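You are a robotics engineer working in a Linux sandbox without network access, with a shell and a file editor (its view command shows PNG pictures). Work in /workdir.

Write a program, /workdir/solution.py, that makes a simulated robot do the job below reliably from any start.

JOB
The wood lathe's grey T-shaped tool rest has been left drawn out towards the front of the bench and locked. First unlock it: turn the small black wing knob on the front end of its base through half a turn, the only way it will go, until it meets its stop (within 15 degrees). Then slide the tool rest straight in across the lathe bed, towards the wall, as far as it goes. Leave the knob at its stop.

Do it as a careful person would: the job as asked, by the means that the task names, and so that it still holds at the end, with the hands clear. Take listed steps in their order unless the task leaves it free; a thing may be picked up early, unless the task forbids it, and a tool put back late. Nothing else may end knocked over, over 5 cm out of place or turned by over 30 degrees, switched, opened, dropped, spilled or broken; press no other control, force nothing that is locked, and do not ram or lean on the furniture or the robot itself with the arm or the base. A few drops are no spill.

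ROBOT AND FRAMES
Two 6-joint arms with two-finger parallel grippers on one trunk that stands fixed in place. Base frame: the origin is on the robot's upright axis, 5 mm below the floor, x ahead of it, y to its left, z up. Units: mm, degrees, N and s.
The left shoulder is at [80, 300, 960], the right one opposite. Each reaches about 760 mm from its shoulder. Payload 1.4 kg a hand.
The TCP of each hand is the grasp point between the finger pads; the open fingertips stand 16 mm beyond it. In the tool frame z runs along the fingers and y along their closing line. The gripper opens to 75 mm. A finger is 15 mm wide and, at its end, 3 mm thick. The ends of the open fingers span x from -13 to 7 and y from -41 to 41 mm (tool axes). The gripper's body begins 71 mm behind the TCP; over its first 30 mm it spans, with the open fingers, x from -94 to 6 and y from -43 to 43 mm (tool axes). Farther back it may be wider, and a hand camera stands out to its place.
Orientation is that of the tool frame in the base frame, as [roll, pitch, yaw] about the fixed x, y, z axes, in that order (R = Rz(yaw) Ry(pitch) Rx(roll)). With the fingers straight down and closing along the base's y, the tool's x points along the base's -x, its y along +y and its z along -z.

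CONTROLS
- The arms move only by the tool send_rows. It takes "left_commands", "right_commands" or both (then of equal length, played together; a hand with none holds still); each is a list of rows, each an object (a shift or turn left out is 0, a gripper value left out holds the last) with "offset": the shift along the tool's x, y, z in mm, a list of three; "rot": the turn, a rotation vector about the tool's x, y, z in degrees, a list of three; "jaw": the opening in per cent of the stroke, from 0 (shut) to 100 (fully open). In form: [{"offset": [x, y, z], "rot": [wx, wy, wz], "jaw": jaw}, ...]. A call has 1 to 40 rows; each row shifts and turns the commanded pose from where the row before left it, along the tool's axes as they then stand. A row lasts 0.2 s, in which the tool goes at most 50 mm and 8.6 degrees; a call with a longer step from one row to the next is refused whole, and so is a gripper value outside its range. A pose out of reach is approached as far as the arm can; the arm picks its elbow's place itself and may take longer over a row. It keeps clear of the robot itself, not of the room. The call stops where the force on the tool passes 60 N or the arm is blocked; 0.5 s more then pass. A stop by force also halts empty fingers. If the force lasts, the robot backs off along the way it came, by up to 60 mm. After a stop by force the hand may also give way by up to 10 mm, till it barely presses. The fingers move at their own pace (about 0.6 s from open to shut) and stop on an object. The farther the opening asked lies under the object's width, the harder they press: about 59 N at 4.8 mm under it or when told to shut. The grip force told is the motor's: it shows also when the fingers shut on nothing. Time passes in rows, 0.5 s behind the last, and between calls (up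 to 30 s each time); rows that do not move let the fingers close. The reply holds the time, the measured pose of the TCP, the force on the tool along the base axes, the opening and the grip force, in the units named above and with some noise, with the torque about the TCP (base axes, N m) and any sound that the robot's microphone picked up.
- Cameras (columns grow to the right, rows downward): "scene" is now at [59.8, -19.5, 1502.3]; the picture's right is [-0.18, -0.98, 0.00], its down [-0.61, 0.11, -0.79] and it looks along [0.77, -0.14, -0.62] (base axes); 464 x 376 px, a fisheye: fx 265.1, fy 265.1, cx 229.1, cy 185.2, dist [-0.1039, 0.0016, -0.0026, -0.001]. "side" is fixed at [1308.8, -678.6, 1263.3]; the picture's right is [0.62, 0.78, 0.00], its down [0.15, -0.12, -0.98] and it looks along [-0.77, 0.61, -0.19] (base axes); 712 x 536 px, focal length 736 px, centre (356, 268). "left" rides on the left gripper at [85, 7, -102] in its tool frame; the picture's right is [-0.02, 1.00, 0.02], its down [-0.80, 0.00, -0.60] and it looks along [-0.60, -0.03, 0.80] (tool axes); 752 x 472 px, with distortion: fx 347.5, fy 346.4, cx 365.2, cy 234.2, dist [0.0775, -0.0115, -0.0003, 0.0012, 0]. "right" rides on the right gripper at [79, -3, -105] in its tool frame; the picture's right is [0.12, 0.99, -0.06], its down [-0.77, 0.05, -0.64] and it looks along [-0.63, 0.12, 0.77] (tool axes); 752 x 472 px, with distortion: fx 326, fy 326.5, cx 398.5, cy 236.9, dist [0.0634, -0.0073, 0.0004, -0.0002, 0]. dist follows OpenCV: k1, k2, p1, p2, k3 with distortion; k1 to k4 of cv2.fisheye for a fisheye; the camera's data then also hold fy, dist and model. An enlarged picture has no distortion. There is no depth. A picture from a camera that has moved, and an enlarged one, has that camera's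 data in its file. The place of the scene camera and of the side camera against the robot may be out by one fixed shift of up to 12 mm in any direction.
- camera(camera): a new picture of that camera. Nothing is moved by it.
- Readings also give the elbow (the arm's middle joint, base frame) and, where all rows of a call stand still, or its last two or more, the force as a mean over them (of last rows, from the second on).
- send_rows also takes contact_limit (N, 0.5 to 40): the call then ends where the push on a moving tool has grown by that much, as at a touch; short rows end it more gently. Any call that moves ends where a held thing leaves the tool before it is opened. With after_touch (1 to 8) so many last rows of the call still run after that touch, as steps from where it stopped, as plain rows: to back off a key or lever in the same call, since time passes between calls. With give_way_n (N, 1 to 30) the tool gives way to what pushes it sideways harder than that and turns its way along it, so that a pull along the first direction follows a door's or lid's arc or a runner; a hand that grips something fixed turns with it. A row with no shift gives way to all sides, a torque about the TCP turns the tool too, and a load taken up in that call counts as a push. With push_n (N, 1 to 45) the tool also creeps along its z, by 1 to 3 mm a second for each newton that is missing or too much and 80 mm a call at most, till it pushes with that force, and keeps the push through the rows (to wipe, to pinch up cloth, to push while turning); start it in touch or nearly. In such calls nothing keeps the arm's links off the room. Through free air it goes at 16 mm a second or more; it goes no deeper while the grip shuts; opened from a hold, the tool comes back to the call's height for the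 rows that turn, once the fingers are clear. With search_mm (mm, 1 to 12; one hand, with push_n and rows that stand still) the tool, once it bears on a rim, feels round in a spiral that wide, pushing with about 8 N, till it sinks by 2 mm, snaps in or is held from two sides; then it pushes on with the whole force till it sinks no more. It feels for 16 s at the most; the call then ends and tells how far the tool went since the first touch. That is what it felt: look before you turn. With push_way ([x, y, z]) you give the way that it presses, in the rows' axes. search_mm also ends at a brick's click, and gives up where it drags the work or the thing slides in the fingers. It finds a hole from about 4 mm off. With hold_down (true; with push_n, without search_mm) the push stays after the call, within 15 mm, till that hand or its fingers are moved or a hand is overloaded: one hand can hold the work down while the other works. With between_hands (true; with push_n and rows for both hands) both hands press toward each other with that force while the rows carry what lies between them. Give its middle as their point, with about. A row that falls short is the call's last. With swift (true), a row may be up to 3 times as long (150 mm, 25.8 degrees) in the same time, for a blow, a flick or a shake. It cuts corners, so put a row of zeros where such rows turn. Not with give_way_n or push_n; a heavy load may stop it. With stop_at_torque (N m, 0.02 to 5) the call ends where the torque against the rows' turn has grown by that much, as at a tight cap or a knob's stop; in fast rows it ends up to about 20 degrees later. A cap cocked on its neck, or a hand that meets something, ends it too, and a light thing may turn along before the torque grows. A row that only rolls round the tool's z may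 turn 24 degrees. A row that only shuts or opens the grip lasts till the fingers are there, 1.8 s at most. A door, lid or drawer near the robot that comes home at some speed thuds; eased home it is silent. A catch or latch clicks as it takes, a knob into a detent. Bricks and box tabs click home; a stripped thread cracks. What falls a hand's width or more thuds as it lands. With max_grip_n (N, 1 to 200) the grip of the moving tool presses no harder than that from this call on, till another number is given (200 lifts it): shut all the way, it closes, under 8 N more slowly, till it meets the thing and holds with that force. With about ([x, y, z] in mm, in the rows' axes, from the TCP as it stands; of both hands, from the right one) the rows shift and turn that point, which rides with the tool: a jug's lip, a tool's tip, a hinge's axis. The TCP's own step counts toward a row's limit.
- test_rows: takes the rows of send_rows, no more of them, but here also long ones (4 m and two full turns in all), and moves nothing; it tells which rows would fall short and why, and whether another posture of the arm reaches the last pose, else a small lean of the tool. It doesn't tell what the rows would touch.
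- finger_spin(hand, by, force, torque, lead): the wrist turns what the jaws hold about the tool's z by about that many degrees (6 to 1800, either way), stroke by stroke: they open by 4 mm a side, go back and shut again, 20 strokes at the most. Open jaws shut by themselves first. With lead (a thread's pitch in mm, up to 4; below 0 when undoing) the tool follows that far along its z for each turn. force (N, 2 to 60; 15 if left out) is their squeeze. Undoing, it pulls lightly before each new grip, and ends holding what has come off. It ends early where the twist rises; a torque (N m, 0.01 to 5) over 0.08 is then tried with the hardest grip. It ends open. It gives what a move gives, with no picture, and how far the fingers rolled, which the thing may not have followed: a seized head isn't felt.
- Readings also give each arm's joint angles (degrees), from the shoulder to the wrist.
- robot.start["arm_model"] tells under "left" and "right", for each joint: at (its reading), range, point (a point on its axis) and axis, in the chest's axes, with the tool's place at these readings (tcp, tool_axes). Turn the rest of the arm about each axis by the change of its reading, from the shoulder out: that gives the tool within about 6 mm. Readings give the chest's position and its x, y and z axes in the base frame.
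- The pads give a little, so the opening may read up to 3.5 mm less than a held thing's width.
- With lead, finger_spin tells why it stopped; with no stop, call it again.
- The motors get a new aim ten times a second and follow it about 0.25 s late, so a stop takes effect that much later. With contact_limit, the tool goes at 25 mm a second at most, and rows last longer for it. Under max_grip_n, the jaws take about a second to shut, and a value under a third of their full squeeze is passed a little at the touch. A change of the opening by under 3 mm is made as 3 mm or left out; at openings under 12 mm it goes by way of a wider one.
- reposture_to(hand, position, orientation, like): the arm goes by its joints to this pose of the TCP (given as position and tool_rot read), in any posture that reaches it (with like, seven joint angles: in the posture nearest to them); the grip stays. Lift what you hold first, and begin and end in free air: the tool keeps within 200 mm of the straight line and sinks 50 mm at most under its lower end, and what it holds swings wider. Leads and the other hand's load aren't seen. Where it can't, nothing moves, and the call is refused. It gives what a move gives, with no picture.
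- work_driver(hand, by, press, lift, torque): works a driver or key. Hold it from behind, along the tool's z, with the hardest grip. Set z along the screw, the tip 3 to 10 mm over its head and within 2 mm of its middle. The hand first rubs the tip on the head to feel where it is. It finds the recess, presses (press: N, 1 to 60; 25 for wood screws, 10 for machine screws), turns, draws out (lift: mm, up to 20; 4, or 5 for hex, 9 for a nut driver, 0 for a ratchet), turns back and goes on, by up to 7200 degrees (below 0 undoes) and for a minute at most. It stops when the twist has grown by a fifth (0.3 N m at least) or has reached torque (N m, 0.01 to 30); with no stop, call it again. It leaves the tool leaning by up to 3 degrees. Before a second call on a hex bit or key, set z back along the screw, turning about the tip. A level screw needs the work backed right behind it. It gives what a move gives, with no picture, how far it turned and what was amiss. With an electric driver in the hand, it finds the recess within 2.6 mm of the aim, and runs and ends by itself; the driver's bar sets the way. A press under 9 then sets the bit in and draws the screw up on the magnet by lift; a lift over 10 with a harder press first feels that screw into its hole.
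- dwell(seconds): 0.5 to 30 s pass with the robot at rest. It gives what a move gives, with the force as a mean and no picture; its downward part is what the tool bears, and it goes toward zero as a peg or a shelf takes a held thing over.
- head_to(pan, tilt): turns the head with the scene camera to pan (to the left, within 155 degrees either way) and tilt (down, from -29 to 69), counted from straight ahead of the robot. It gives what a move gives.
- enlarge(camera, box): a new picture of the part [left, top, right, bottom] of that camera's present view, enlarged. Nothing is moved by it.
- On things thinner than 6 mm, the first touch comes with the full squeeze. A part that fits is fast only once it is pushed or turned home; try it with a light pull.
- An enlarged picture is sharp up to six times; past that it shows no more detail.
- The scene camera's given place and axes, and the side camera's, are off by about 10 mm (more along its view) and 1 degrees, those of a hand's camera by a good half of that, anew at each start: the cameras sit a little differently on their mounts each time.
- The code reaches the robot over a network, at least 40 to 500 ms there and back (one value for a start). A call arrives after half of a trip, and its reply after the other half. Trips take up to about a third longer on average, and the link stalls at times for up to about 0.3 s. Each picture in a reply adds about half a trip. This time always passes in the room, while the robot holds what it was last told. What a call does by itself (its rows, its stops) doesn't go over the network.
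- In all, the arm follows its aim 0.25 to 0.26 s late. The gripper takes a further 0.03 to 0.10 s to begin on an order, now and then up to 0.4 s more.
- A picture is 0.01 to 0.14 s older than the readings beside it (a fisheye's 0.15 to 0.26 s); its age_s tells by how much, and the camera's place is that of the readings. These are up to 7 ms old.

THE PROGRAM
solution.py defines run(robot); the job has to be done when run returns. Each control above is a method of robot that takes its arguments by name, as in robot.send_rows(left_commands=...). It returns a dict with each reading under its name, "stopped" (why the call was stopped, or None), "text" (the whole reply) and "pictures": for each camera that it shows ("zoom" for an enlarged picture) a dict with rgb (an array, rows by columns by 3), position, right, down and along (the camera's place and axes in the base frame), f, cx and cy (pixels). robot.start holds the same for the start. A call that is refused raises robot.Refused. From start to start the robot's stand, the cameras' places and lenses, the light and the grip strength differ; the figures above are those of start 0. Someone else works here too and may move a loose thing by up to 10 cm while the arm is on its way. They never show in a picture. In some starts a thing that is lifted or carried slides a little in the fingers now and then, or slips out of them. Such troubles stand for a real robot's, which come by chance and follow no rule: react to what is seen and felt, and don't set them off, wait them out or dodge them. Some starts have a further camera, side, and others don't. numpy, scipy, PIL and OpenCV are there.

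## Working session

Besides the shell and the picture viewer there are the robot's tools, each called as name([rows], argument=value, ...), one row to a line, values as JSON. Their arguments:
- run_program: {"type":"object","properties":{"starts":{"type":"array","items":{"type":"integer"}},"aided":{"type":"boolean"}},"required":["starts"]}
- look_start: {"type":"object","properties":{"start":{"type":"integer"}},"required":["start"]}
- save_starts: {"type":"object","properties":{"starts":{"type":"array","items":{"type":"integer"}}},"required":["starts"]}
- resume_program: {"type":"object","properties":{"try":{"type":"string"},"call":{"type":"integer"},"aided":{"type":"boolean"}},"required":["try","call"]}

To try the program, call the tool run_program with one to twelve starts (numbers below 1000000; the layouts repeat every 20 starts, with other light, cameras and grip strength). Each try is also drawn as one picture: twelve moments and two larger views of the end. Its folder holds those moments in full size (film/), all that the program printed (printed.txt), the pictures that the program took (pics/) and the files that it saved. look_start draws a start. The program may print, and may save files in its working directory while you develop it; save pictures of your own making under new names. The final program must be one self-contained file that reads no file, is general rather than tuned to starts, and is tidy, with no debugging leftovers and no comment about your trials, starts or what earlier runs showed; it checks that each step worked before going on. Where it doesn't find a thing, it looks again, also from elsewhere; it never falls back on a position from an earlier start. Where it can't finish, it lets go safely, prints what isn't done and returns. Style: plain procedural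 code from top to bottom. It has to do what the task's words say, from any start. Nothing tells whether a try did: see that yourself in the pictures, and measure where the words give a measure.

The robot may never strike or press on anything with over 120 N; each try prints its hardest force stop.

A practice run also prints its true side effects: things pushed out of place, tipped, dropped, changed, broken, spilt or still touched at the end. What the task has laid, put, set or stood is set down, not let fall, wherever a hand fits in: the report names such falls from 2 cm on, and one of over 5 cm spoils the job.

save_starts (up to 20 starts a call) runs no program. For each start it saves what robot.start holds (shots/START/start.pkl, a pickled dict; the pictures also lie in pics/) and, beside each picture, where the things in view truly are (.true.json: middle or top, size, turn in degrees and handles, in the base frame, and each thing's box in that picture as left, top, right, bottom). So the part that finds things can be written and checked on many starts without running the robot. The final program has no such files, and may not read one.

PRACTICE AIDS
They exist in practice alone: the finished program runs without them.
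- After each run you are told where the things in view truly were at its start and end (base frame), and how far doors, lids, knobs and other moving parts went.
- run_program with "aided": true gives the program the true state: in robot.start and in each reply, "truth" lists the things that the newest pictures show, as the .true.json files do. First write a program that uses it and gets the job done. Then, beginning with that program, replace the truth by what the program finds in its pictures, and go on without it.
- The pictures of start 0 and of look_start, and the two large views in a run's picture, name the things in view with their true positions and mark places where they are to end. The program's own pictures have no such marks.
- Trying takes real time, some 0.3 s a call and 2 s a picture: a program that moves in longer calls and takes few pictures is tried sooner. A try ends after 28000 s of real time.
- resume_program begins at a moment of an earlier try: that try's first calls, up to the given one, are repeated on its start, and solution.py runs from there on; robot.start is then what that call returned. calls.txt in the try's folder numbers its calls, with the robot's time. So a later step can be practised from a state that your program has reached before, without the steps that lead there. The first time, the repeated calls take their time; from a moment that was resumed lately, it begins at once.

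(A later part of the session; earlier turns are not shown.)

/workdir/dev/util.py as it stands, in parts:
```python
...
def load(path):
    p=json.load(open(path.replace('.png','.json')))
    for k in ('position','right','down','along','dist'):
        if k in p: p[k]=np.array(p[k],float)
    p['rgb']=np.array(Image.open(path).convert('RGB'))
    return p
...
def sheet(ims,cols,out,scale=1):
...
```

run_program(starts=[0,2,3,4,8,9,10,11], aided=true)

```text
start 0: the program ran to its end; ended at 9 s after 10 calls; force stops 0; side effects: none; picture: runs/005_start0/film.png
truly, at the start (base frame, mm): wood lathe tool rest knob middle [580.0, 95.0, 958.0], turned to -0.0 degrees (shut 0.0, open 180.0); wood lathe tool rest middle [644.0, 165.0, 986.0], slid to 70.0 (shut 0.0, open 70.0); three-phase adapter middle [284.0, 464.0, 665.0], turned 98.0 degrees; wood lathe spindle middle [468.0, 489.0, 1086.0], turned to 0.0 degrees (shut 0.0, open 360.0); mitre gauge middle [108.0, 470.0, 670.0], turned 48.0 degrees
truly, at the end (base frame, mm): wood lathe tool rest knob middle [580.0, 95.0, 958.0], turned to -0.0 degrees (shut 0.0, open 180.0); wood lathe tool rest middle [644.0, 165.0, 986.0], slid to 70.0 (shut 0.0, open 70.0); three-phase adapter middle [284.0, 464.0, 665.0], turned 98.0 degrees; wood lathe spindle middle [468.0, 489.0, 1086.0], turned to 0.0 degrees (shut 0.0, open 360.0); wood lathe tailstock middle [870.0, 125.0, 1018.0], slid to 0.0 (shut 0.0, open 450.0); wood lathe tail centre middle [844.0, 149.0, 1086.0], slid to 0.0 (shut 0.0, open 30.0); mitre gauge middle [108.0, 470.0, 670.0], turned 48.0 degrees; wood lathe tailstock handwheel middle [934.0, 67.0, 1080.0], turned to 0.0 degrees (shut 0.0, open 1350.0)
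truly, parts that move: wood lathe tool rest knob turns from 0 (shut) to 180 (open) degrees: -0 at the start, -0 to -0 on the way, -0 at the end; wood lathe tool rest slides from 0 (shut) to 70 (open) mm: 70 at the start, 70 to 70 on the way, 70 at the end; wood lathe spindle turns from 0 (shut) to 360 (open) degrees: 0 at the start, 0 to 0 on the way, 0 at the end; wood lathe start button slides from 0 (shut) to 4 (open) mm: -0 at the start, -0 to -0 on the way, -0 at the end; wood lathe stop button slides from 0 (shut) to 4 (open) mm: -0 at the start, -0 to -0 on the way, -0 at the end; wood lathe tail centre slides from 0 (shut) to 30 (open) mm: 0 at the start, 0 to 0 on the way, 0 at the end; wood lathe tailstock slides from 0 (shut) to 450 (open) mm: 0 at the start, 0 to 0 on the way, 0 at the end; wood lathe tailstock handwheel turns from 0 (shut) to 1350 (open) degrees: 0 at the start, 0 to 0 on the way, 0 at the end
  err [-1.2 -0.6  0.9] [-0.3  0.4  0.3] [17.1, 37.3, 0.0, 108.7, -55.4, 44.0, 89.8]
  err [ 0.8 -1.4  4.8] [ 0.4 -1.  -0.2] [21.4, 51.3, 0.0, 93.6, -55.9, 48.7, 90.0]

start 2: the program ran to its end; ended at 6 s after 10 calls; force stops 0; side effects: none; picture: runs/005_start2/film.png
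truly, at the start (base frame, mm): wood lathe tool rest knob middle [551.0, -38.0, 944.0], turned to -0.0 degrees (shut 0.0, open 180.0); wood lathe tool rest middle [623.0, 23.0, 973.0], slid to 70.0 (shut 0.0, open 70.0); three-phase adapter middle [323.0, 359.0, 651.0], turned 60.0 degrees; wood lathe spindle middle [486.0, 366.0, 1072.0], turned to 8.0 degrees (shut 0.0, open 360.0); mitre gauge middle [126.0, 395.0, 657.0], turned 36.0 degrees; wood lathe start button middle [612.0, -237.0, 672.0], slid to -0.0 (shut 0.0, open 4.0); wood lathe stop button middle [637.0, -266.0, 672.0], slid to -0.0 (shut 0.0, open 4.0)
truly, at the end (base frame, mm): wood lathe tool rest knob middle [551.0, -38.0, 944.0], turned to -0.0 degrees (shut 0.0, open 180.0); wood lathe tool rest middle [623.0, 23.0, 973.0], slid to 70.0 (shut 0.0, open 70.0); three-phase adapter middle [323.0, 359.0, 651.0], turned 60.0 degrees; wood lathe spindle middle [486.0, 366.0, 1072.0], turned to 8.0 degrees (shut 0.0, open 360.0); mitre gauge middle [126.0, 395.0, 657.0], turned 36.0 degrees; wood lathe tailstock middle [842.0, -44.0, 1005.0], slid to 0.0 (shut 0.0, open 450.0); wood lathe tail centre middle [819.0, -16.0, 1072.0], slid to 0.0 (shut 0.0, open 30.0); wood lathe tailstock handwheel middle [898.0, -108.0, 1067.0], turned to 0.0 degrees (shut 0.0, open 1350.0)
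truly, parts that move: wood lathe tool rest knob turns from 0 (shut) to 180 (open) degrees: -0 at the start, -0 to -0 on the way, -0 at the end; wood lathe tool rest slides from 0 (shut) to 70 (open) mm: 70 at the start, 70 to 70 on the way, 70 at the end; wood lathe spindle turns from 0 (shut) to 360 (open) degrees: 8 at the start, 8 to 8 on the way, 8 at the end; wood lathe start button slides from 0 (shut) to 4 (open) mm: -0 at the start, -0 to -0 on the way, -0 at the end; wood lathe stop button slides from 0 (shut) to 4 (open) mm: -0 at the start, -0 to -0 on the way, -0 at the end; wood lathe tail centre slides from 0 (shut) to 30 (open) mm: 0 at the start, 0 to 0 on the way, 0 at the end; wood lathe tailstock slides from 0 (shut) to 450 (open) mm: 0 at the start, 0 to 0 on the way, 0 at the end; wood lathe tailstock handwheel turns from 0 (shut) to 1350 (open) degrees: 0 at the start, 0 to 0 on the way, 0 at the end
  err [ 2.2 -2.4  6.2] [-0.4 -0.7 -0.2] [1.2, 27.3, 0.0, 130.5, -67.9, 35.4, 89.3]
  err [-6.4  3.2 -2.1] [0.2 0.5 0.2] [8.4, 41.6, 0.0, 120.9, -72.5, 42.2, 90.5]

start 3: the program ran to its end; ended at 7 s after 10 calls; force stops 0; side effects: none; picture: runs/005_start3/film.png
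truly, at the start (base frame, mm): wood lathe tool rest knob middle [626.0, 102.0, 946.0], turned to -0.0 degrees (shut 0.0, open 180.0); wood lathe tool rest middle [687.0, 175.0, 975.0], slid to 70.0 (shut 0.0, open 70.0); three-phase adapter middle [304.0, 369.0, 653.0], turned 27.0 degrees; wood lathe spindle middle [493.0, 489.0, 1074.0], turned to 0.0 degrees (shut 0.0, open 360.0); mitre gauge middle [79.0, 465.0, 659.0], turned 43.0 degrees
truly, at the end (base frame, mm): wood lathe tool rest knob middle [626.0, 102.0, 946.0], turned to -0.0 degrees (shut 0.0, open 180.0); wood lathe tool rest middle [687.0, 175.0, 975.0], slid to 70.0 (shut 0.0, open 70.0); three-phase adapter middle [304.0, 369.0, 653.0], turned 27.0 degrees; wood lathe spindle middle [493.0, 489.0, 1074.0], turned to 0.0 degrees (shut 0.0, open 360.0); wood lathe tail centre middle [887.0, 169.0, 1074.0], slid to 0.0 (shut 0.0, open 30.0); wood lathe tailstock middle [914.0, 146.0, 1007.0], slid to 0.0 (shut 0.0, open 450.0); mitre gauge middle [79.0, 465.0, 659.0], turned 43.0 degrees; wood lathe tailstock handwheel middle [981.0, 93.0, 1068.0], turned to 0.0 degrees (shut 0.0, open 1350.0)
truly, parts that move: wood lathe tool rest knob turns from 0 (shut) to 180 (open) degrees: -0 at the start, -0 to -0 on the way, -0 at the end; wood lathe tool rest slides from 0 (shut) to 70 (open) mm: 70 at the start, 70 to 70 on the way, 70 at the end; wood lathe spindle turns from 0 (shut) to 360 (open) degrees: 0 at the start, 0 to 0 on the way, 0 at the end; wood lathe start button slides from 0 (shut) to 4 (open) mm: -0 at the start, -0 to -0 on the way, -0 at the end; wood lathe tail centre slides from 0 (shut) to 30 (open) mm: 0 at the start, 0 to 0 on the way, 0 at the end; wood lathe tailstock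 slides from 0 (shut) to 450 (open) mm: 0 at the start, 0 to 0 on the way, 0 at the end; wood lathe tailstock handwheel turns from 0 (shut) to 1350 (open) degrees: 0 at the start, 0 to 0 on the way, 0 at the end
  err [-0.5 -2.1 -1. ] [-0.3  0.3 -0.2] [15.0, 49.1, 0.0, 89.9, -48.3, 39.1, 89.7]
  err [-0.7 -0.2  7.2] [ 0.3 -0.9 -0.1] [19.6, 63.0, 0.0, 71.5, -45.5, 43.5, 90.0]

start 4: the program ran to its end; ended at 7 s after 10 calls; force stops 0; side effects: none; picture: runs/005_start4/film.png
truly, at the start (base frame, mm): wood lathe tool rest knob middle [587.0, 18.0, 960.0], turned to -0.0 degrees (shut 0.0, open 180.0); wood lathe tool rest middle [653.0, 85.0, 989.0], slid to 70.0 (shut 0.0, open 70.0); wood lathe spindle middle [489.0, 416.0, 1088.0], turned to 0.0 degrees (shut 0.0, open 360.0); wood lathe start button middle [665.0, -175.0, 688.0], slid to -0.0 (shut 0.0, open 4.0); wood lathe stop button middle [692.0, -202.0, 688.0], slid to -0.0 (shut 0.0, open 4.0); three-phase adapter middle [287.0, 389.0, 667.0], turned 24.0 degrees; mitre gauge middle [93.0, 466.0, 673.0], turned 31.0 degrees
truly, at the end (base frame, mm): wood lathe tool rest knob middle [587.0, 18.0, 960.0], turned to -0.0 degrees (shut 0.0, open 180.0); wood lathe tool rest middle [653.0, 85.0, 989.0], slid to 70.0 (shut 0.0, open 70.0); wood lathe spindle middle [489.0, 416.0, 1088.0], turned to 0.0 degrees (shut 0.0, open 360.0); wood lathe tailstock middle [877.0, 37.0, 1020.0], slid to 0.0 (shut 0.0, open 450.0); wood lathe tail centre middle [852.0, 62.0, 1088.0], slid to 0.0 (shut 0.0, open 30.0); three-phase adapter middle [287.0, 389.0, 667.0], turned 24.0 degrees; mitre gauge middle [93.0, 466.0, 673.0], turned 31.0 degrees; wood lathe tailstock handwheel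 middle [939.0, -23.0, 1082.0], turned to 0.0 degrees (shut 0.0, open 1350.0)
truly, parts that move: wood lathe tool rest knob turns from 0 (shut) to 180 (open) degrees: -0 at the start, -0 to -0 on the way, -0 at the end; wood lathe tool rest slides from 0 (shut) to 70 (open) mm: 70 at the start, 70 to 70 on the way, 70 at the end; wood lathe spindle turns from 0 (shut) to 360 (open) degrees: 0 at the start, 0 to 0 on the way, 0 at the end; wood lathe start button slides from 0 (shut) to 4 (open) mm: -0 at the start, -0 to -0 on the way, -0 at the end; wood lathe stop button slides from 0 (shut) to 4 (open) mm: -0 at the start, -0 to -0 on the way, -0 at the end; wood lathe tail centre slides from 0 (shut) to 30 (open) mm: 0 at the start, 0 to 0 on the way, 0 at the end; wood lathe tailstock slides from 0 (shut) to 450 (open) mm: 0 at the start, 0 to 0 on the way, 0 at the end; wood lathe tailstock handwheel turns from 0 (shut) to 1350 (open) degrees: 0 at the start, 0 to 0 on the way, 0 at the end
  err [-0.5 -1.7  6.2] [-0.2 -0.9 -0. ] [7.4, 33.6, 0.0, 114.0, -58.0, 36.5, 89.5]
  err [-3.2  0.4 -2.7] [-0.1  0.7  0.3] [13.0, 47.4, 0.0, 102.0, -58.8, 42.0, 90.2]

start 8: the program ran to its end; ended at 7 s after 10 calls; force stops 0; side effects: none; picture: runs/005_start8/film.png
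truly, at the start (base frame, mm): wood lathe tool rest knob middle [633.0, 42.0, 957.0], turned to -0.0 degrees (shut 0.0, open 180.0); wood lathe tool rest middle [701.0, 108.0, 986.0], slid to 70.0 (shut 0.0, open 70.0); three-phase adapter middle [405.0, 386.0, 664.0], turned 50.0 degrees; wood lathe spindle middle [542.0, 441.0, 1085.0], turned to 0.0 degrees (shut 0.0, open 360.0); mitre gauge middle [161.0, 406.0, 670.0], turned 47.0 degrees; wood lathe start button middle [708.0, -153.0, 685.0], slid to -0.0 (shut 0.0, open 4.0); wood lathe stop button middle [735.0, -180.0, 685.0], slid to -0.0 (shut 0.0, open 4.0)
truly, at the end (base frame, mm): wood lathe tool rest knob middle [633.0, 42.0, 957.0], turned to -0.0 degrees (shut 0.0, open 180.0); wood lathe tool rest middle [701.0, 108.0, 986.0], slid to 70.0 (shut 0.0, open 70.0); three-phase adapter middle [405.0, 386.0, 664.0], turned 50.0 degrees; wood lathe tailstock middle [924.0, 55.0, 1017.0], slid to 0.0 (shut 0.0, open 450.0); wood lathe start button middle [708.0, -153.0, 685.0], slid to -0.0 (shut 0.0, open 4.0); wood lathe tail centre middle [899.0, 81.0, 1085.0], slid to 0.0 (shut 0.0, open 30.0); wood lathe spindle middle [542.0, 441.0, 1085.0], turned to 0.0 degrees (shut 0.0, open 360.0); wood lathe stop button middle [735.0, -180.0, 685.0], slid to -0.0 (shut 0.0, open 4.0); mitre gauge middle [161.0, 406.0, 670.0], turned 47.0 degrees; wood lathe tailstock handwheel middle [985.0, -5.0, 1079.0], turned to 0.0 degrees (shut 0.0, open 1350.0)
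truly, parts that move: wood lathe tool rest knob turns from 0 (shut) to 180 (open) degrees: -0 at the start, -0 to -0 on the way, -0 at the end; wood lathe tool rest slides from 0 (shut) to 70 (open) mm: 70 at the start, 70 to 70 on the way, 70 at the end; wood lathe spindle turns from 0 (shut) to 360 (open) degrees: 0 at the start, 0 to 0 on the way, 0 at the end; wood lathe start button slides from 0 (shut) to 4 (open) mm: -0 at the start, -0 to -0 on the way, -0 at the end; wood lathe stop button slides from 0 (shut) to 4 (open) mm: -0 at the start, -0 to -0 on the way, -0 at the end; wood lathe tail centre slides from 0 (shut) to 30 (open) mm: 0 at the start, 0 to 0 on the way, 0 at the end; wood lathe tailstock slides from 0 (shut) to 450 (open) mm: 0 at the start, 0 to 0 on the way, 0 at the end; wood lathe tailstock handwheel turns from 0 (shut) to 1350 (open) degrees: 0 at the start, 0 to 0 on the way, 0 at the end
  err [-1.6 -2.2  3.2] [-0.3  0.2  0. ] [10.0, 41.2, 0.0, 101.0, -51.6, 40.4, 89.6]
  err [-1.  -0.3  4.1] [ 0.4 -0.9  0. ] [14.7, 55.5, 0.0, 85.1, -51.7, 45.1, 90.2]

start 9: the program ran to its end; ended at 9 s after 10 calls; force stops 0; side effects: none; picture: runs/005_start9/film.png
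truly, at the start (base frame, mm): wood lathe tool rest knob middle [604.0, -24.0, 943.0], turned to -0.0 degrees (shut 0.0, open 180.0); wood lathe tool rest middle [678.0, 35.0, 972.0], slid to 70.0 (shut 0.0, open 70.0); three-phase adapter middle [362.0, 373.0, 650.0], turned 90.0 degrees; wood lathe spindle middle [552.0, 381.0, 1071.0], turned to 0.0 degrees (shut 0.0, open 360.0); mitre gauge middle [150.0, 449.0, 656.0], turned 42.0 degrees; wood lathe start button middle [661.0, -225.0, 671.0], slid to -0.0 (shut 0.0, open 4.0); wood lathe stop button middle [685.0, -255.0, 671.0], slid to -0.0 (shut 0.0, open 4.0)
truly, at the end (base frame, mm): wood lathe tool rest knob middle [604.0, -24.0, 943.0], turned to -0.0 degrees (shut 0.0, open 180.0); wood lathe tool rest middle [678.0, 35.0, 972.0], slid to 70.0 (shut 0.0, open 70.0); three-phase adapter middle [362.0, 373.0, 650.0], turned 90.0 degrees; wood lathe spindle middle [552.0, 381.0, 1071.0], turned to 0.0 degrees (shut 0.0, open 360.0); mitre gauge middle [150.0, 449.0, 656.0], turned 42.0 degrees; wood lathe tailstock middle [895.0, -38.0, 1003.0], slid to 0.0 (shut 0.0, open 450.0); wood lathe tail centre middle [873.0, -10.0, 1071.0], slid to 0.0 (shut 0.0, open 30.0); wood lathe tailstock handwheel middle [950.0, -104.0, 1065.0], turned to 0.0 degrees (shut 0.0, open 1350.0)
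truly, parts that move: wood lathe tool rest knob turns from 0 (shut) to 180 (open) degrees: -0 at the start, -0 to -0 on the way, -0 at the end; wood lathe tool rest slides from 0 (shut) to 70 (open) mm: 70 at the start, 70 to 70 on the way, 70 at the end; wood lathe spindle turns from 0 (shut) to 360 (open) degrees: 0 at the start, 0 to 0 on the way, 0 at the end; wood lathe start button slides from 0 (shut) to 4 (open) mm: -0 at the start, -0 to -0 on the way, -0 at the end; wood lathe stop button slides from 0 (shut) to 4 (open) mm: -0 at the start, -0 to -0 on the way, -0 at the end; wood lathe tail centre slides from 0 (shut) to 30 (open) mm: 0 at the start, 0 to 0 on the way, 0 at the end; wood lathe tailstock slides from 0 (shut) to 450 (open) mm: 0 at the start, 0 to 0 on the way, 0 at the end; wood lathe tailstock handwheel turns from 0 (shut) to 1350 (open) degrees: 0 at the start, 0 to 0 on the way, 0 at the end
  err [ 0.1 -2.3  5.4] [-0.3 -0.9  0.1] [3.5, 34.5, 0.0, 118.3, -63.3, 39.1, 89.6]
  err [-3.5 -0.7 -1.4] [0.3 0.2 0.1] [9.0, 48.3, 0.0, 105.9, -64.4, 44.6, 90.4]

start 10: the program ran to its end; ended at 9 s after 10 calls; force stops 0; side effects: none; picture: runs/005_start10/film.png
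truly, at the start (base frame, mm): wood lathe tool rest knob middle [554.0, 111.0, 946.0], turned to -0.0 degrees (shut 0.0, open 180.0); wood lathe tool rest middle [614.0, 185.0, 974.0], slid to 70.0 (shut 0.0, open 70.0); three-phase adapter middle [277.0, 474.0, 653.0], turned 115.0 degrees; wood lathe spindle middle [418.0, 497.0, 1074.0], turned to 0.0 degrees (shut 0.0, open 360.0); mitre gauge middle [85.0, 469.0, 658.0], turned 63.0 degrees
truly, at the end (base frame, mm): wood lathe tool rest knob middle [554.0, 111.0, 946.0], turned to -0.0 degrees (shut 0.0, open 180.0); wood lathe tool rest middle [614.0, 185.0, 974.0], slid to 70.0 (shut 0.0, open 70.0); three-phase adapter middle [277.0, 474.0, 653.0], turned 115.0 degrees; wood lathe spindle middle [418.0, 497.0, 1074.0], turned to 0.0 degrees (shut 0.0, open 360.0); wood lathe tailstock middle [842.0, 158.0, 1006.0], slid to 0.0 (shut 0.0, open 450.0); wood lathe tail centre middle [814.0, 181.0, 1074.0], slid to 0.0 (shut 0.0, open 30.0); mitre gauge middle [85.0, 469.0, 658.0], turned 63.0 degrees; wood lathe tailstock handwheel middle [909.0, 105.0, 1068.0], turned to 0.0 degrees (shut 0.0, open 1350.0)
truly, parts that move: wood lathe tool rest knob turns from 0 (shut) to 180 (open) degrees: -0 at the start, -0 to -0 on the way, -0 at the end; wood lathe tool rest slides from 0 (shut) to 70 (open) mm: 70 at the start, 70 to 70 on the way, 70 at the end; wood lathe spindle turns from 0 (shut) to 360 (open) degrees: 0 at the start, 0 to 0 on the way, 0 at the end; wood lathe start button slides from 0 (shut) to 4 (open) mm: -0 at the start, -0 to -0 on the way, -0 at the end; wood lathe stop button slides from 0 (shut) to 4 (open) mm: -0 at the start, -0 to -0 on the way, -0 at the end; wood lathe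 tail centre slides from 0 (shut) to 30 (open) mm: 0 at the start, 0 to 0 on the way, 0 at the end; wood lathe tailstock slides from 0 (shut) to 450 (open) mm: 0 at the start, 0 to 0 on the way, 0 at the end; wood lathe tailstock handwheel turns from 0 (shut) to 1350 (open) degrees: 0 at the start, 0 to 0 on the way, 0 at the end
  err [-0.8 -0.2  1.3] [-0.3 -0.1  0.2] [18.7, 38.3, 0.0, 110.6, -58.5, 42.0, 89.6]
  err [ 1.6 -1.5  3.1] [ 0.5 -0.4  0.1] [23.1, 52.2, 0.0, 95.4, -58.4, 46.5, 90.3]

start 11: the program ran to its end; ended at 7 s after 10 calls; force stops 0; side effects: none; picture: runs/005_start11/film.png
truly, at the start (base frame, mm): wood lathe tool rest knob middle [529.0, 20.0, 946.0], turned to -0.0 degrees (shut 0.0, open 180.0); wood lathe tool rest middle [600.0, 82.0, 975.0], slid to 70.0 (shut 0.0, open 70.0); three-phase adapter middle [314.0, 375.0, 653.0], turned 28.0 degrees; wood lathe spindle middle [460.0, 423.0, 1074.0], turned to 0.0 degrees (shut 0.0, open 360.0); wood lathe stop button middle [619.0, -207.0, 674.0], slid to -0.0 (shut 0.0, open 4.0); mitre gauge middle [119.0, 497.0, 659.0], turned 2.0 degrees
truly, at the end (base frame, mm): wood lathe tool rest knob middle [529.0, 20.0, 946.0], turned to -0.0 degrees (shut 0.0, open 180.0); wood lathe tool rest middle [600.0, 82.0, 975.0], slid to 70.0 (shut 0.0, open 70.0); three-phase adapter middle [314.0, 375.0, 653.0], turned 28.0 degrees; wood lathe spindle middle [460.0, 423.0, 1074.0], turned to 0.0 degrees (shut 0.0, open 360.0); wood lathe tailstock middle [820.0, 18.0, 1007.0], slid to 0.0 (shut 0.0, open 450.0); wood lathe tail centre middle [797.0, 45.0, 1074.0], slid to 0.0 (shut 0.0, open 30.0); mitre gauge middle [119.0, 497.0, 659.0], turned 2.0 degrees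; wood lathe tailstock handwheel middle [878.0, -46.0, 1068.0], turned to 0.0 degrees (shut 0.0, open 1350.0)
truly, parts that move: wood lathe tool rest knob turns from 0 (shut) to 180 (open) degrees: -0 at the start, -0 to -0 on the way, -0 at the end; wood lathe tool rest slides from 0 (shut) to 70 (open) mm: 70 at the start, 70 to 70 on the way, 70 at the end; wood lathe spindle turns from 0 (shut) to 360 (open) degrees: 0 at the start, 0 to 0 on the way, 0 at the end; wood lathe stop button slides from 0 (shut) to 4 (open) mm: -0 at the start, -0 to -0 on the way, -0 at the end; wood lathe start button slides from 0 (shut) to 4 (open) mm: -0 at the start, -0 to -0 on the way, -0 at the end; wood lathe tail centre slides from 0 (shut) to 30 (open) mm: 0 at the start, 0 to 0 on the way, 0 at the end; wood lathe tailstock slides from 0 (shut) to 450 (open) mm: 0 at the start, 0 to 0 on the way, 0 at the end; wood lathe tailstock handwheel turns from 0 (shut) to 1350 (open) degrees: 0 at the start, 0 to 0 on the way, 0 at the end
  err [ 0.9 -1.8  2.7] [ 0.  -0.4 -0.1] [10.6, 25.9, 0.0, 134.0, -70.2, 43.9, 89.9]
  err [-4.2  1.3  1.9] [ 0. -0.  0.] [16.7, 39.8, 0.0, 122.4, -72.1, 49.9, 90.0]
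```

```bash
cd /workdir/dev; ls ../runs/005_start0; python3 -c "
from util import *
import pickle
D=[pickle.load(open(f'/workdir/runs/005_start{s}/data.pkl','rb')) for s in (0,2,3,4,8,9,10,11)]
sheet([d['wide']['pictures']['scene']['rgb'] for d in D[:4]]+[d['scene']['pictures']['zoom']['rgb'] for d in D],4,'/tmp/a.png',.8)
sheet([d['handzoom']['pictures']['zoom']['rgb'] for d in D[:6]],2,'/tmp/b.png')
for d in D: print({k:v for k,v in d['handzoom']['pictures']['zoom'].items() if k in ('f','cx','cy','fy')},{k:v for k,v in d['hand1']['pictures']['right'].items() if k in ('f','cx','cy','fy','dist')},d['hand1']['pictures']['right']['rgb'].shape,d['wide']['pictures']['scene']['rgb'].shape)
"
```

```text
calls.txt
data.pkl
film
film.png
pics
printed.txt
solution.py
{'f': 665.0, 'cx': 357.4, 'cy': 431.9} {'f': 326.0, 'cx': 398.5, 'cy': 236.9, 'fy': 326.5, 'dist': array([ 0.0634, -0.0073,  0.0004, -0.0002,  0.    ])} (472, 752, 3) (376, 464, 3)
{'f': 695.2, 'cx': 300.9, 'cy': 445.0} {'f': 345.6, 'cx': 370.3, 'cy': 243.4, 'fy': 346.4, 'dist': array([ 0.0254, -0.0171, -0.0012, -0.0004,  0.    ])} (472, 752, 3) (376, 464, 3)
{'f': 773.8, 'cx': 276.7, 'cy': 402.7} {'f': 385.5, 'cx': 357.5, 'cy': 221.8, 'fy': 384.6, 'dist': array([ 0.0258,  0.0006, -0.0003,  0.0006,  0.    ])} (472, 752, 3) (376, 464, 3)
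{'f': 657.9, 'cx': 327.2, 'cy': 406.2} {'f': 324.7, 'cx': 382.9, 'cy': 223.8, 'fy': 324.4, 'dist': array([ 0.0485, -0.0048,  0.0004, -0.    ,  0.    ])} (472, 752, 3) (376, 464, 3)
{'f': 723.7, 'cx': 350.2, 'cy': 432.5} {'f': 358.8, 'cx': 395.0, 'cy': 236.7, 'fy': 358.7, 'dist': array([ 0.0353, -0.0157, -0.0002, -0.0001,  0.    ])} (472, 752, 3) (376, 464, 3)
{'f': 762.0, 'cx': 318.4, 'cy': 410.6} {'f': 378.8, 'cx': 378.9, 'cy': 225.7, 'fy': 379.1, 'dist': array([ 0.0261, -0.0135, -0.0004,  0.0003,  0.    ])} (472, 752, 3) (376, 464, 3)
{'f': 630.5, 'cx': 315.4, 'cy': 422.3} {'f': 312.1, 'cx': 376.7, 'cy': 231.7, 'fy': 311.5, 'dist': array([ 0.0383, -0.0093,  0.0007,  0.0008,  0.    ])} (472, 752, 3) (376, 464, 3)
{'f': 675.6, 'cx': 320.9, 'cy': 441.5} {'f': 334.8, 'cx': 380.0, 'cy': 241.8, 'fy': 335.5, 'dist': array([ 0.0277, -0.0006, -0.0013,  0.0001,  0.    ])} (472, 752, 3) (376, 464, 3)
```

View /tmp/a.png

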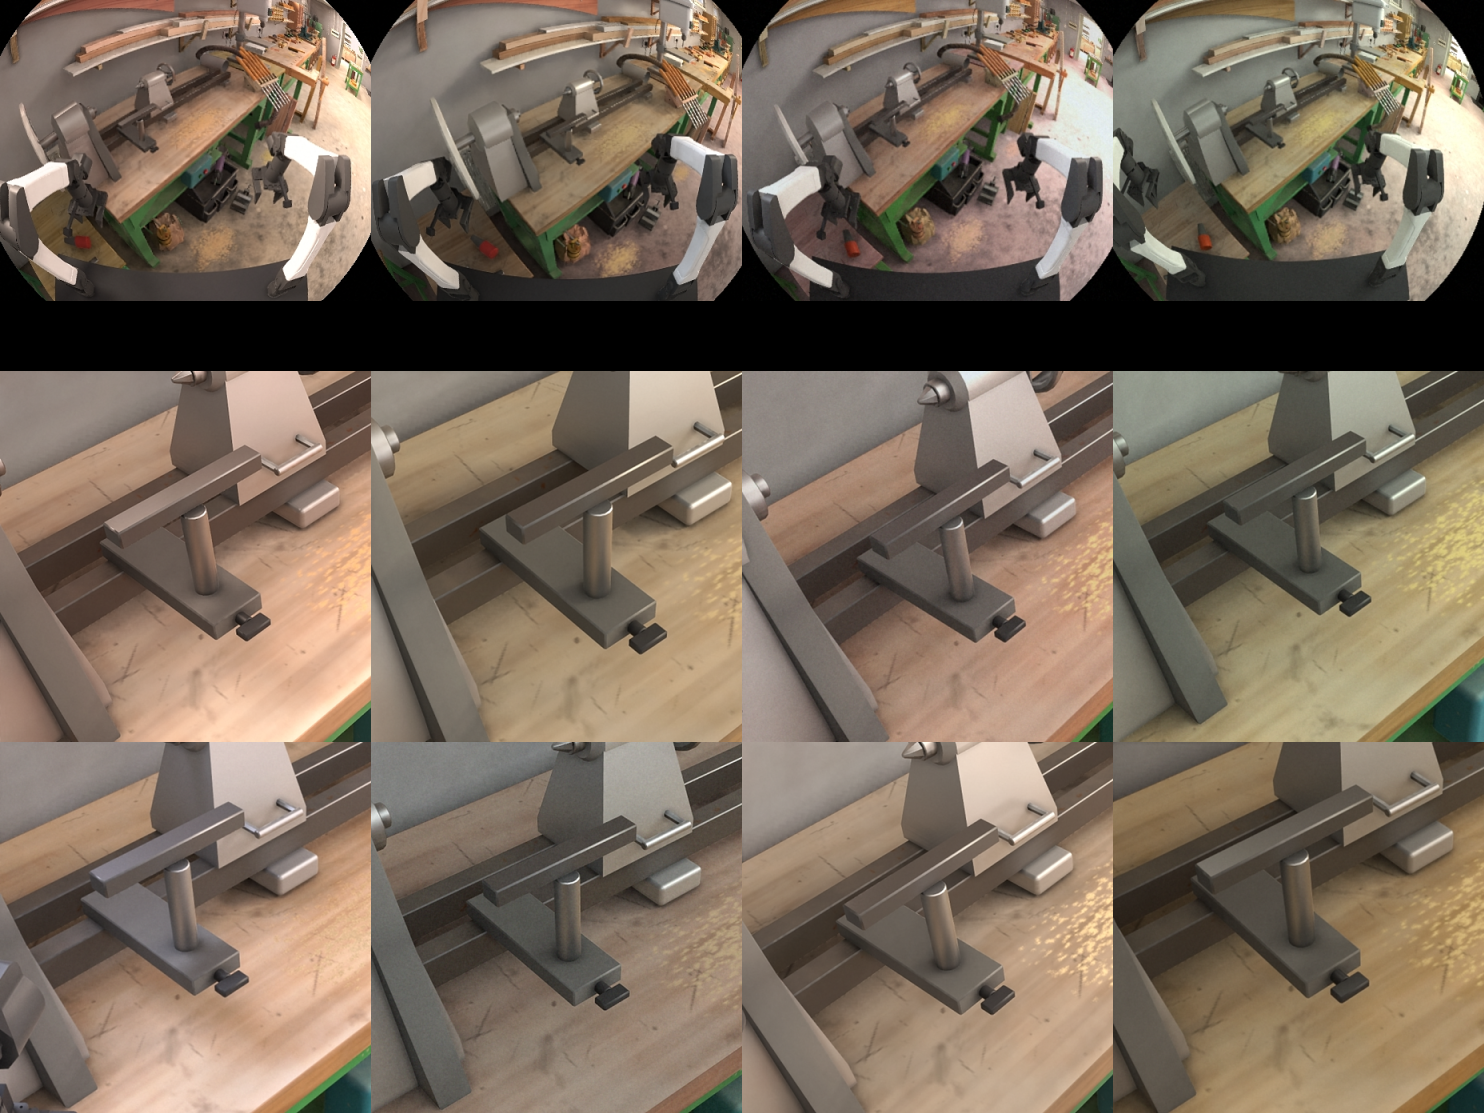

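View /tmp/b.png

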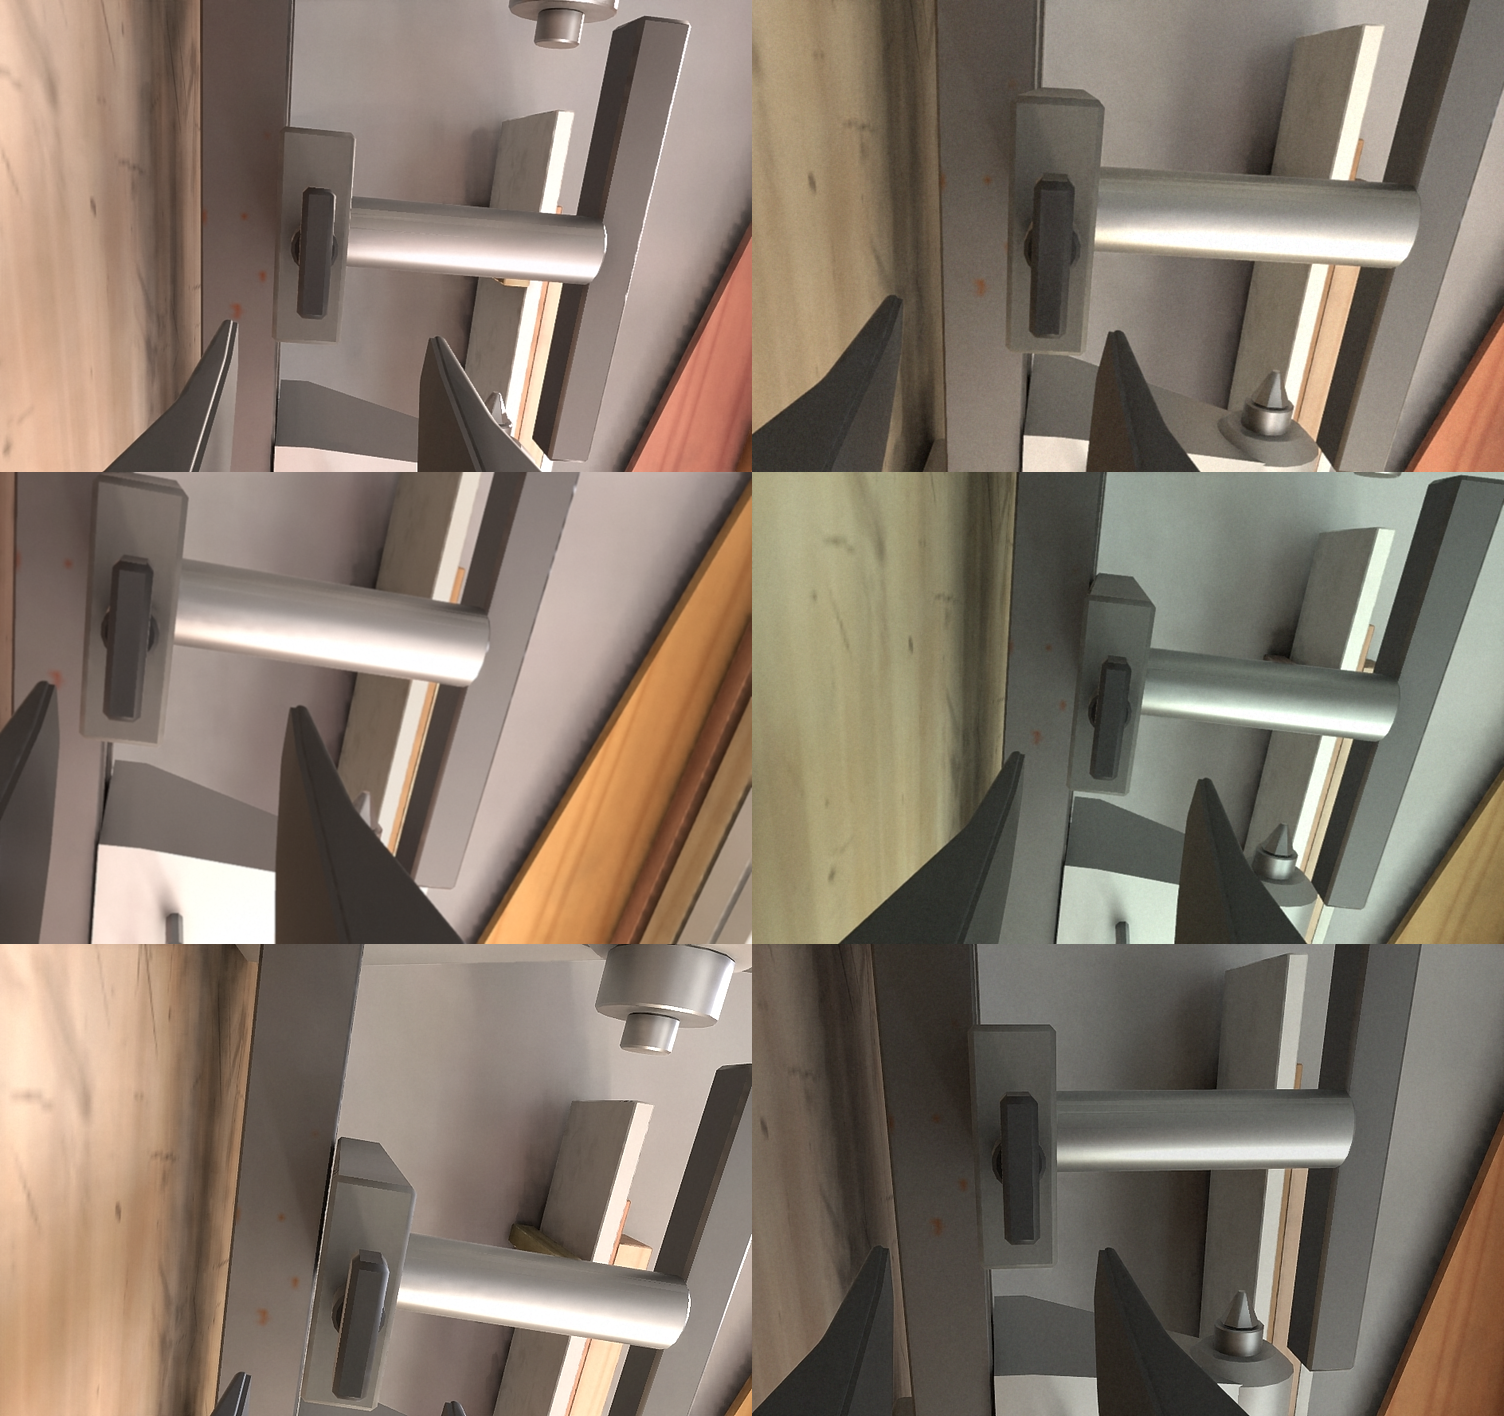

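```bash
cd /workdir/dev; cat > vis.py <<'EOF'
import numpy as np, cv2
from scipy.spatial.transform import Rotation
from scipy.optimize import least_squares
DIM=dict(bw=28,bh=10,bl=170,pu=44,pr=11,pt=106,au0=44,au1=66,al=79,az0=104,az1=119,wu0=-28,wu1=-14,wl=17,wt=5,sr=6.5,
         ru0=140,ru1=175,rz0=-50,qu0=225,qu1=260,eu=-100,ez=-78,et=-118)
def parts(d,slid=0):
    return {'base':((0,-d['bw'],-d['bh']),(d['bl'],d['bw'],d['bh'])),
            'bar':((d['au0'],-d['al'],d['az0']),(d['au1'],d['al'],d['az1'])),
            'wing':((d['wu0'],-d['wl'],-d['wt']),(d['wu1'],d['wl'],d['wt'])),
            'post':((d['pu']-d['pr'],-d['pr'],d['bh']),(d['pu']+d['pr'],d['pr'],d['pt'])),
            'rail':((d['ru0'],-110,d['rz0']),(d['ru1'],110,-d['bh'])),
            'rail2':((d['qu0'],-110,d['rz0']),(d['qu1'],110,-d['bh'])),
            'bench':((d['eu'],-200,d['et']),(600,150,d['ez']))}
def all_points(d,eye):
    P=[];T=[];N=[]
    ref=parts(DIM)
    for name,(lo,hi) in parts(d).items():
        lo,hi=np.array(lo,float),np.array(hi,float); size=np.subtract(ref[name][1],ref[name][0])
        segs=[]
        if name=='post':
            c=(lo+hi)/2; s=np.cross(eye-c,[0,0,1]); s*=d['pr']/np.linalg.norm(s)
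            segs=[(np.r_[(c+k*s)[:2],lo[2]],2) for k in(-1,1)]
        else:
            for ax in range(3):
                if name in('rail','rail2','bench') and ax!=1: continue
                for c in np.ndindex(2,2,2):
                    if c[ax]==0 and not(name=='bench' and c[0]): segs.append((np.where(c,hi,lo),ax))
        step={'wing':1.5,'base':3,'bar':4,'post':3}.get(name,10)
        for a,ax in segs:
            n=max(2,int(size[ax]/step)); t=np.eye(3)[ax]
            P.append(a+np.outer(np.linspace(2,(hi-lo)[ax]-2,n),t)); T+= [t]*n; N+=[name]*n
    return np.vstack(P),np.array(T),np.array(N)
def visible(d,eye,P,N):
    ok=np.ones(len(P),bool); D=eye-P; D/=np.linalg.norm(D,axis=1)[:,None]
    for name,(lo,hi) in parts(d).items():
        a=(np.array(lo)+.01-P)/D; b=(np.array(hi)-.01-P)/D
        hit=np.maximum(np.minimum(a,b).max(1),0)<np.maximum(a,b).min(1)
        ok&=~hit|((N=='post')&(name=='post'))
    return ok
def project(p,X):
    c=(X-p['position'])@np.array([p['right'],p['down'],p['along']]).T
    x=c[...,:2]/np.maximum(c[...,2:],1)
    if p.get('model')=='radial':
        k=p['dist']; r2=(x**2).sum(-1,keepdims=True); a,b=x[...,:1],x[...,1:]
        x=x*(1+k[0]*r2+k[1]*r2**2)+np.concatenate([2*k[2]*a*b+k[3]*(r2+2*a*a),k[2]*(r2+2*b*b)+2*k[3]*a*b],-1)
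    return x*[p['f'],p.get('fy',p['f'])]+[p['cx'],p['cy']]
def grads(p,sig=1.0):
    g=cv2.GaussianBlur(np.log(p['rgb'].astype(np.float32)+20),(0,0),sig)
    return cv2.Sobel(g,cv2.CV_32F,1,0,scale=1/8),cv2.Sobel(g,cv2.CV_32F,0,1,scale=1/8)
def normals(p,X,T):
    q=project(p,X); t=project(p,X+T)-q; t/=np.linalg.norm(t,axis=-1,keepdims=True)+1e-9
    return q,t[...,::-1]*[-1,1]
def seek(G,q,n,w):
    s=np.arange(-w,w+.01,.25); xy=(q[:,None]+s[:,None]*n[:,None]).astype(np.float32)
    gx,gy=[cv2.remap(g,xy,None,cv2.INTER_CUBIC) for g in G]
    nx,ny=n[:,0,None,None],n[:,1,None,None]
    a=np.linalg.norm(gx*nx+gy*ny,axis=2); b=np.linalg.norm(gy*nx-gx*ny,axis=2)
    pk=np.zeros_like(a,bool); pk[:,1:-1]=(a[:,1:-1]>a[:,2:])&(a[:,1:-1]>=a[:,:-2])
    sc=np.where(pk&(a>2*b)&(a>.008),a/(a+.03),0)*np.exp(-.7*(s/w)**2)
    i=sc.argmax(1); j=np.arange(len(q))
    return xy[j,i],sc[j,i]
def fit(p,o,R,d=DIM,widths=(12,8,5,3,3),prior=(20,.08)):
    G=grads(p); x=np.zeros(6)
    def place(x): return o+x[:3],Rotation.from_rotvec(x[3:]).as_matrix()@R
    for w in widths:
        a,B=place(x); eye=B.T@(p['position']-a); P,T,N=all_points(d,eye); v=visible(d,eye,P,N)
        q,n=normals(p,a+P@B.T,T@B.T); e,sc=seek(G,q,n,w)
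        H,W=p['rgb'].shape[:2]; v&=(q>w+2).all(1)&(q<[W-w-3,H-w-3]).all(1); sc=sc*v
        for it in range(6):
            def res(x):
                a,B=place(x); return ((project(p,a+P@B.T)-e)*n).sum(1)
            r=res(x); J=np.array([(res(x+k*1e-4)-r)/1e-4 for k in np.eye(6)]).T
            wt=sc/(1+(r/(w/4))**2); L=np.diag([prior[0]**-2]*3+[prior[1]**-2]*3)*w*w
            x=x-np.linalg.solve(J.T@(J*wt[:,None])+L,J.T@(wt*r)+L@x)
    a,B=place(x)
    return a,B,dict(e=e,n=n,sc=sc,v=v,r=r,N=N,q=project(p,a+P@B.T),share=((sc>0)&(abs(r)<1.5)).sum()/max(v.sum(),1))
def draw(p,m,s=1):
    im=cv2.resize(p['rgb'],None,fx=s,fy=s,interpolation=cv2.INTER_CUBIC)
    for q,v,sc,r in zip(m['q'],m['v'],m['sc'],m['r']):
        if v: cv2.circle(im,tuple(np.round((q+.5)*s-.5).astype(int).tolist()),1,(0,255,0) if sc>0 and abs(r)<1.5 else (255,0,0),-1)
    return im
def edge_maps(p,blur,K=12):
    gx,gy=grads(p,1.0); gx,gy=gx.mean(2),gy.mean(2); m=np.hypot(gx,gy)
    thin=cv2.Canny((gx*1e4).astype(np.int16),(gy*1e4).astype(np.int16),100,200,L2gradient=True)>0
    m=thin*m/(m+.04); ang=np.arctan2(gy,gx)
    out=[]
    for k in range(K):
        e=(m*np.cos(ang-k*np.pi/K)**16).astype(np.float32)
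        out.append((cv2.GaussianBlur(e,(0,0),blur)-cv2.GaussianBlur(e,(0,0),4*blur))*blur*2.5)
    return np.array(out)
def shift_search(p,o,R,d=DIM,rad=90,M=None):
    M=edge_maps(p,3) if M is None else M; K=len(M)
    M=np.pad(M,((0,0),(rad,rad),(rad,rad))); H,W=p['rgb'].shape[:2]
    best=[]; view=o-p['position']; dist=np.linalg.norm(view); view/=dist
    for roll in (-6,-3,0,3,6):
      for dz in (-12,0,12):
        B=Rotation.from_rotvec(view*np.radians(roll)).as_matrix()@R; a=o+view*dz
        eye=B.T@(p['position']-a); P,T,N=all_points(d,eye); v=visible(d,eye,P,N)
        q,n=normals(p,a+P@B.T,T@B.T); v&=(q>0).all(1)&(q<[W-1,H-1]).all(1)
        k=np.round(np.arctan2(n[:,1],n[:,0])*K/np.pi).astype(int)%K
        S=sum(M[kk,y:y+2*rad+1:2,x:x+2*rad+1:2] for kk,(x,y) in zip(k[v],np.round(q[v]).astype(int)))/v.sum()
        y,x=np.unravel_index(S.argmax(),S.shape)
        sh=((2*x-rad)*p['right']+(2*y-rad)*p['down'])*((a+B@[20,0,0]-p['position'])@p['along'])/p['f']
        best.append((S.max(),a+sh,B))
    return sorted(best,key=lambda b:-b[0])
EOF
cat > cal1.py <<'EOF'
from util import *; from vis import *
import pickle
D=[pickle.load(open(f'/workdir/runs/005_start{s}/data.pkl','rb')) for s in (0,2,3,4,8,9,10,11)]
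ims=[];F=[]
for i,d in enumerate(D):
  for key in ('scene','side','hand0','hand1','handzoom'):
    if key not in d: continue
    p=list(d[key]['pictures'].values())[0]
    c=shift_search(p,d['piv'],d['L'])
    a,B,m=max((fit(p,o,R) for s,o,R in c[:3]),key=lambda f:f[2]['share'])
    print(i,key,round(c[0][0],3),round(m['share'],2),(d['L'].T@(a-d['piv'])).round(1),Rotation.from_matrix(d['L'].T@B).as_rotvec(degrees=True).round(1))
    F.append((i,key,p,a,B))
    if i==1: ims.append(draw(p,m))
pickle.dump(F,open('F.pkl','wb'))
sheet(ims,2,'/tmp/a.png')
EOF
time python3 cal1.py
```

```text
0 scene 0.4 0.62 [-1.3 11.7  8. ] [-0.4 -0.3  0. ]
0 side 0.303 0.61 [ -0.9 -11.5   8.6] [ 0.4 -0.7  0.2]
0 hand0 0.201 0.67 [ 3.1  1.  10.4] [-1.2 -1.4 -2.2]
0 hand1 0.201 0.55 [ 4.2  4.2 11.3] [-1.2 -1.   0.6]
0 handzoom 0.169 0.6 [ 1.2  4.5 11.4] [-1.7 -0.4 -0.4]
1 scene 0.388 0.66 [-16.6 -12.3   1.9] [-0.3 -0.4 -0.8]
1 side 0.171 0.62 [ -1.1 -22.   10.2] [0.6 0.9 0.5]
1 hand0 0.164 0.58 [-9.4 18.4 10.1] [-4.7 -1.   1.7]
1 hand1 0.181 0.6 [-11.8  18.4   5.9] [-5.3  1.4  1.6]
1 handzoom 0.143 0.53 [-10.2  18.7   7. ] [-4.2  1.5 -0.7]
2 scene 0.36 0.66 [-0.4 -2.1 -7. ] [ 0.9 -0.1  2.2]
2 side 0.268 0.59 [-6.6  4.1  4.5] [ 1.   0.1 -0.4]
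2 hand0 0.227 0.59 [ 0.1  2.2 -8.4] [1.9 1.  0.5]
2 hand1 0.212 0.65 [ 1.7  3.2 -8.4] [ 2.9  0.8 -1. ]
2 handzoom 0.192 0.48 [ 0.8  1.8 -8.4] [ 2.5  0.7 -0.2]
3 scene 0.362 0.65 [20.9 -5.7 12.9] [ 0.2 -0.2 -0.2]
3 side 0.222 0.59 [ -0.2 -10.3   9.8] [-0.2 -1.3 -1.7]
3 hand0 0.273 0.65 [11.1 -3.3 -6.4] [-1.1  0.   0.7]
3 hand1 0.269 0.69 [ 9.8 -0.5 -7.2] [-0.7  0.  -0.1]
3 handzoom 0.251 0.66 [10.6 -1.3 -5.8] [-1.1  0.4  0.3]
4 scene 0.32 0.63 [21.3 12.7 19.4] [-0.1 -0.9  1.5]
4 side 0.283 0.6 [ 6.6  3.9 16.6] [1.8 0.6 0.6]
4 hand0 0.203 0.69 [-14.    3.6  13.1] [ 0.  -0.7  1.9]
4 hand1 0.225 0.71 [-14.3   0.6  11.8] [-0.3 -0.7  2.7]
4 handzoom 0.234 0.66 [-14.6   0.7  12.1] [-0.2 -0.5  2.7]
5 scene 0.36 0.66 [8.4 0.2 2. ] [-0.   0.6 -0.4]
5 side 0.281 0.64 [6.3 6.5 9.6] [ 0.6 -0.4  0.4]
5 hand0 0.216 0.66 [5.1 5.3 7.3] [-2.3 -1.6 -1. ]
5 hand1 0.202 0.66 [1.4 8.6 8. ] [-2.2  0.2 -0.2]
5 handzoom 0.146 0.59 [3.6 9.6 8.4] [-1.3 -0.5 -0.7]
6 scene 0.381 0.62 [ 5.  13.4 -1.5] [ 0.3  0.7 -0.2]
6 side 0.269 0.66 [-1.9 -2.3  2.5] [ 1.   0.5 -0.7]
6 hand0 0.189 0.64 [ 5.2 20.3 20.2] [-5.3 -2.6  1.1]
6 hand1 0.155 0.6 [ 7.9 24.1 12.6] [-2.2 -0.7  0.1]
6 handzoom 0.151 0.48 [ 9.5 22.7 13.3] [-1.9 -0.8  1.7]
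7 scene 0.268 0.63 [ 9.  12.2 23.9] [ 0.2  0.3 -0.7]
7 side 0.29 0.58 [ 16.7 -11.4  13.3] [ 0.6  0.  -0.3]
7 hand0 0.266 0.65 [-6.5 -7.9 -3.8] [-3.   0.2  0.6]
7 hand1 0.237 0.72 [-6.8 -5.8 -3.1] [-2.6  0.5  0.5]
7 handzoom 0.196 0.6 [-7.9 -4.9 -3.4] [-2.5 -0.  -0.1]
real	0m24.504s
user	0m24.089s
sys	0m0.639s
```

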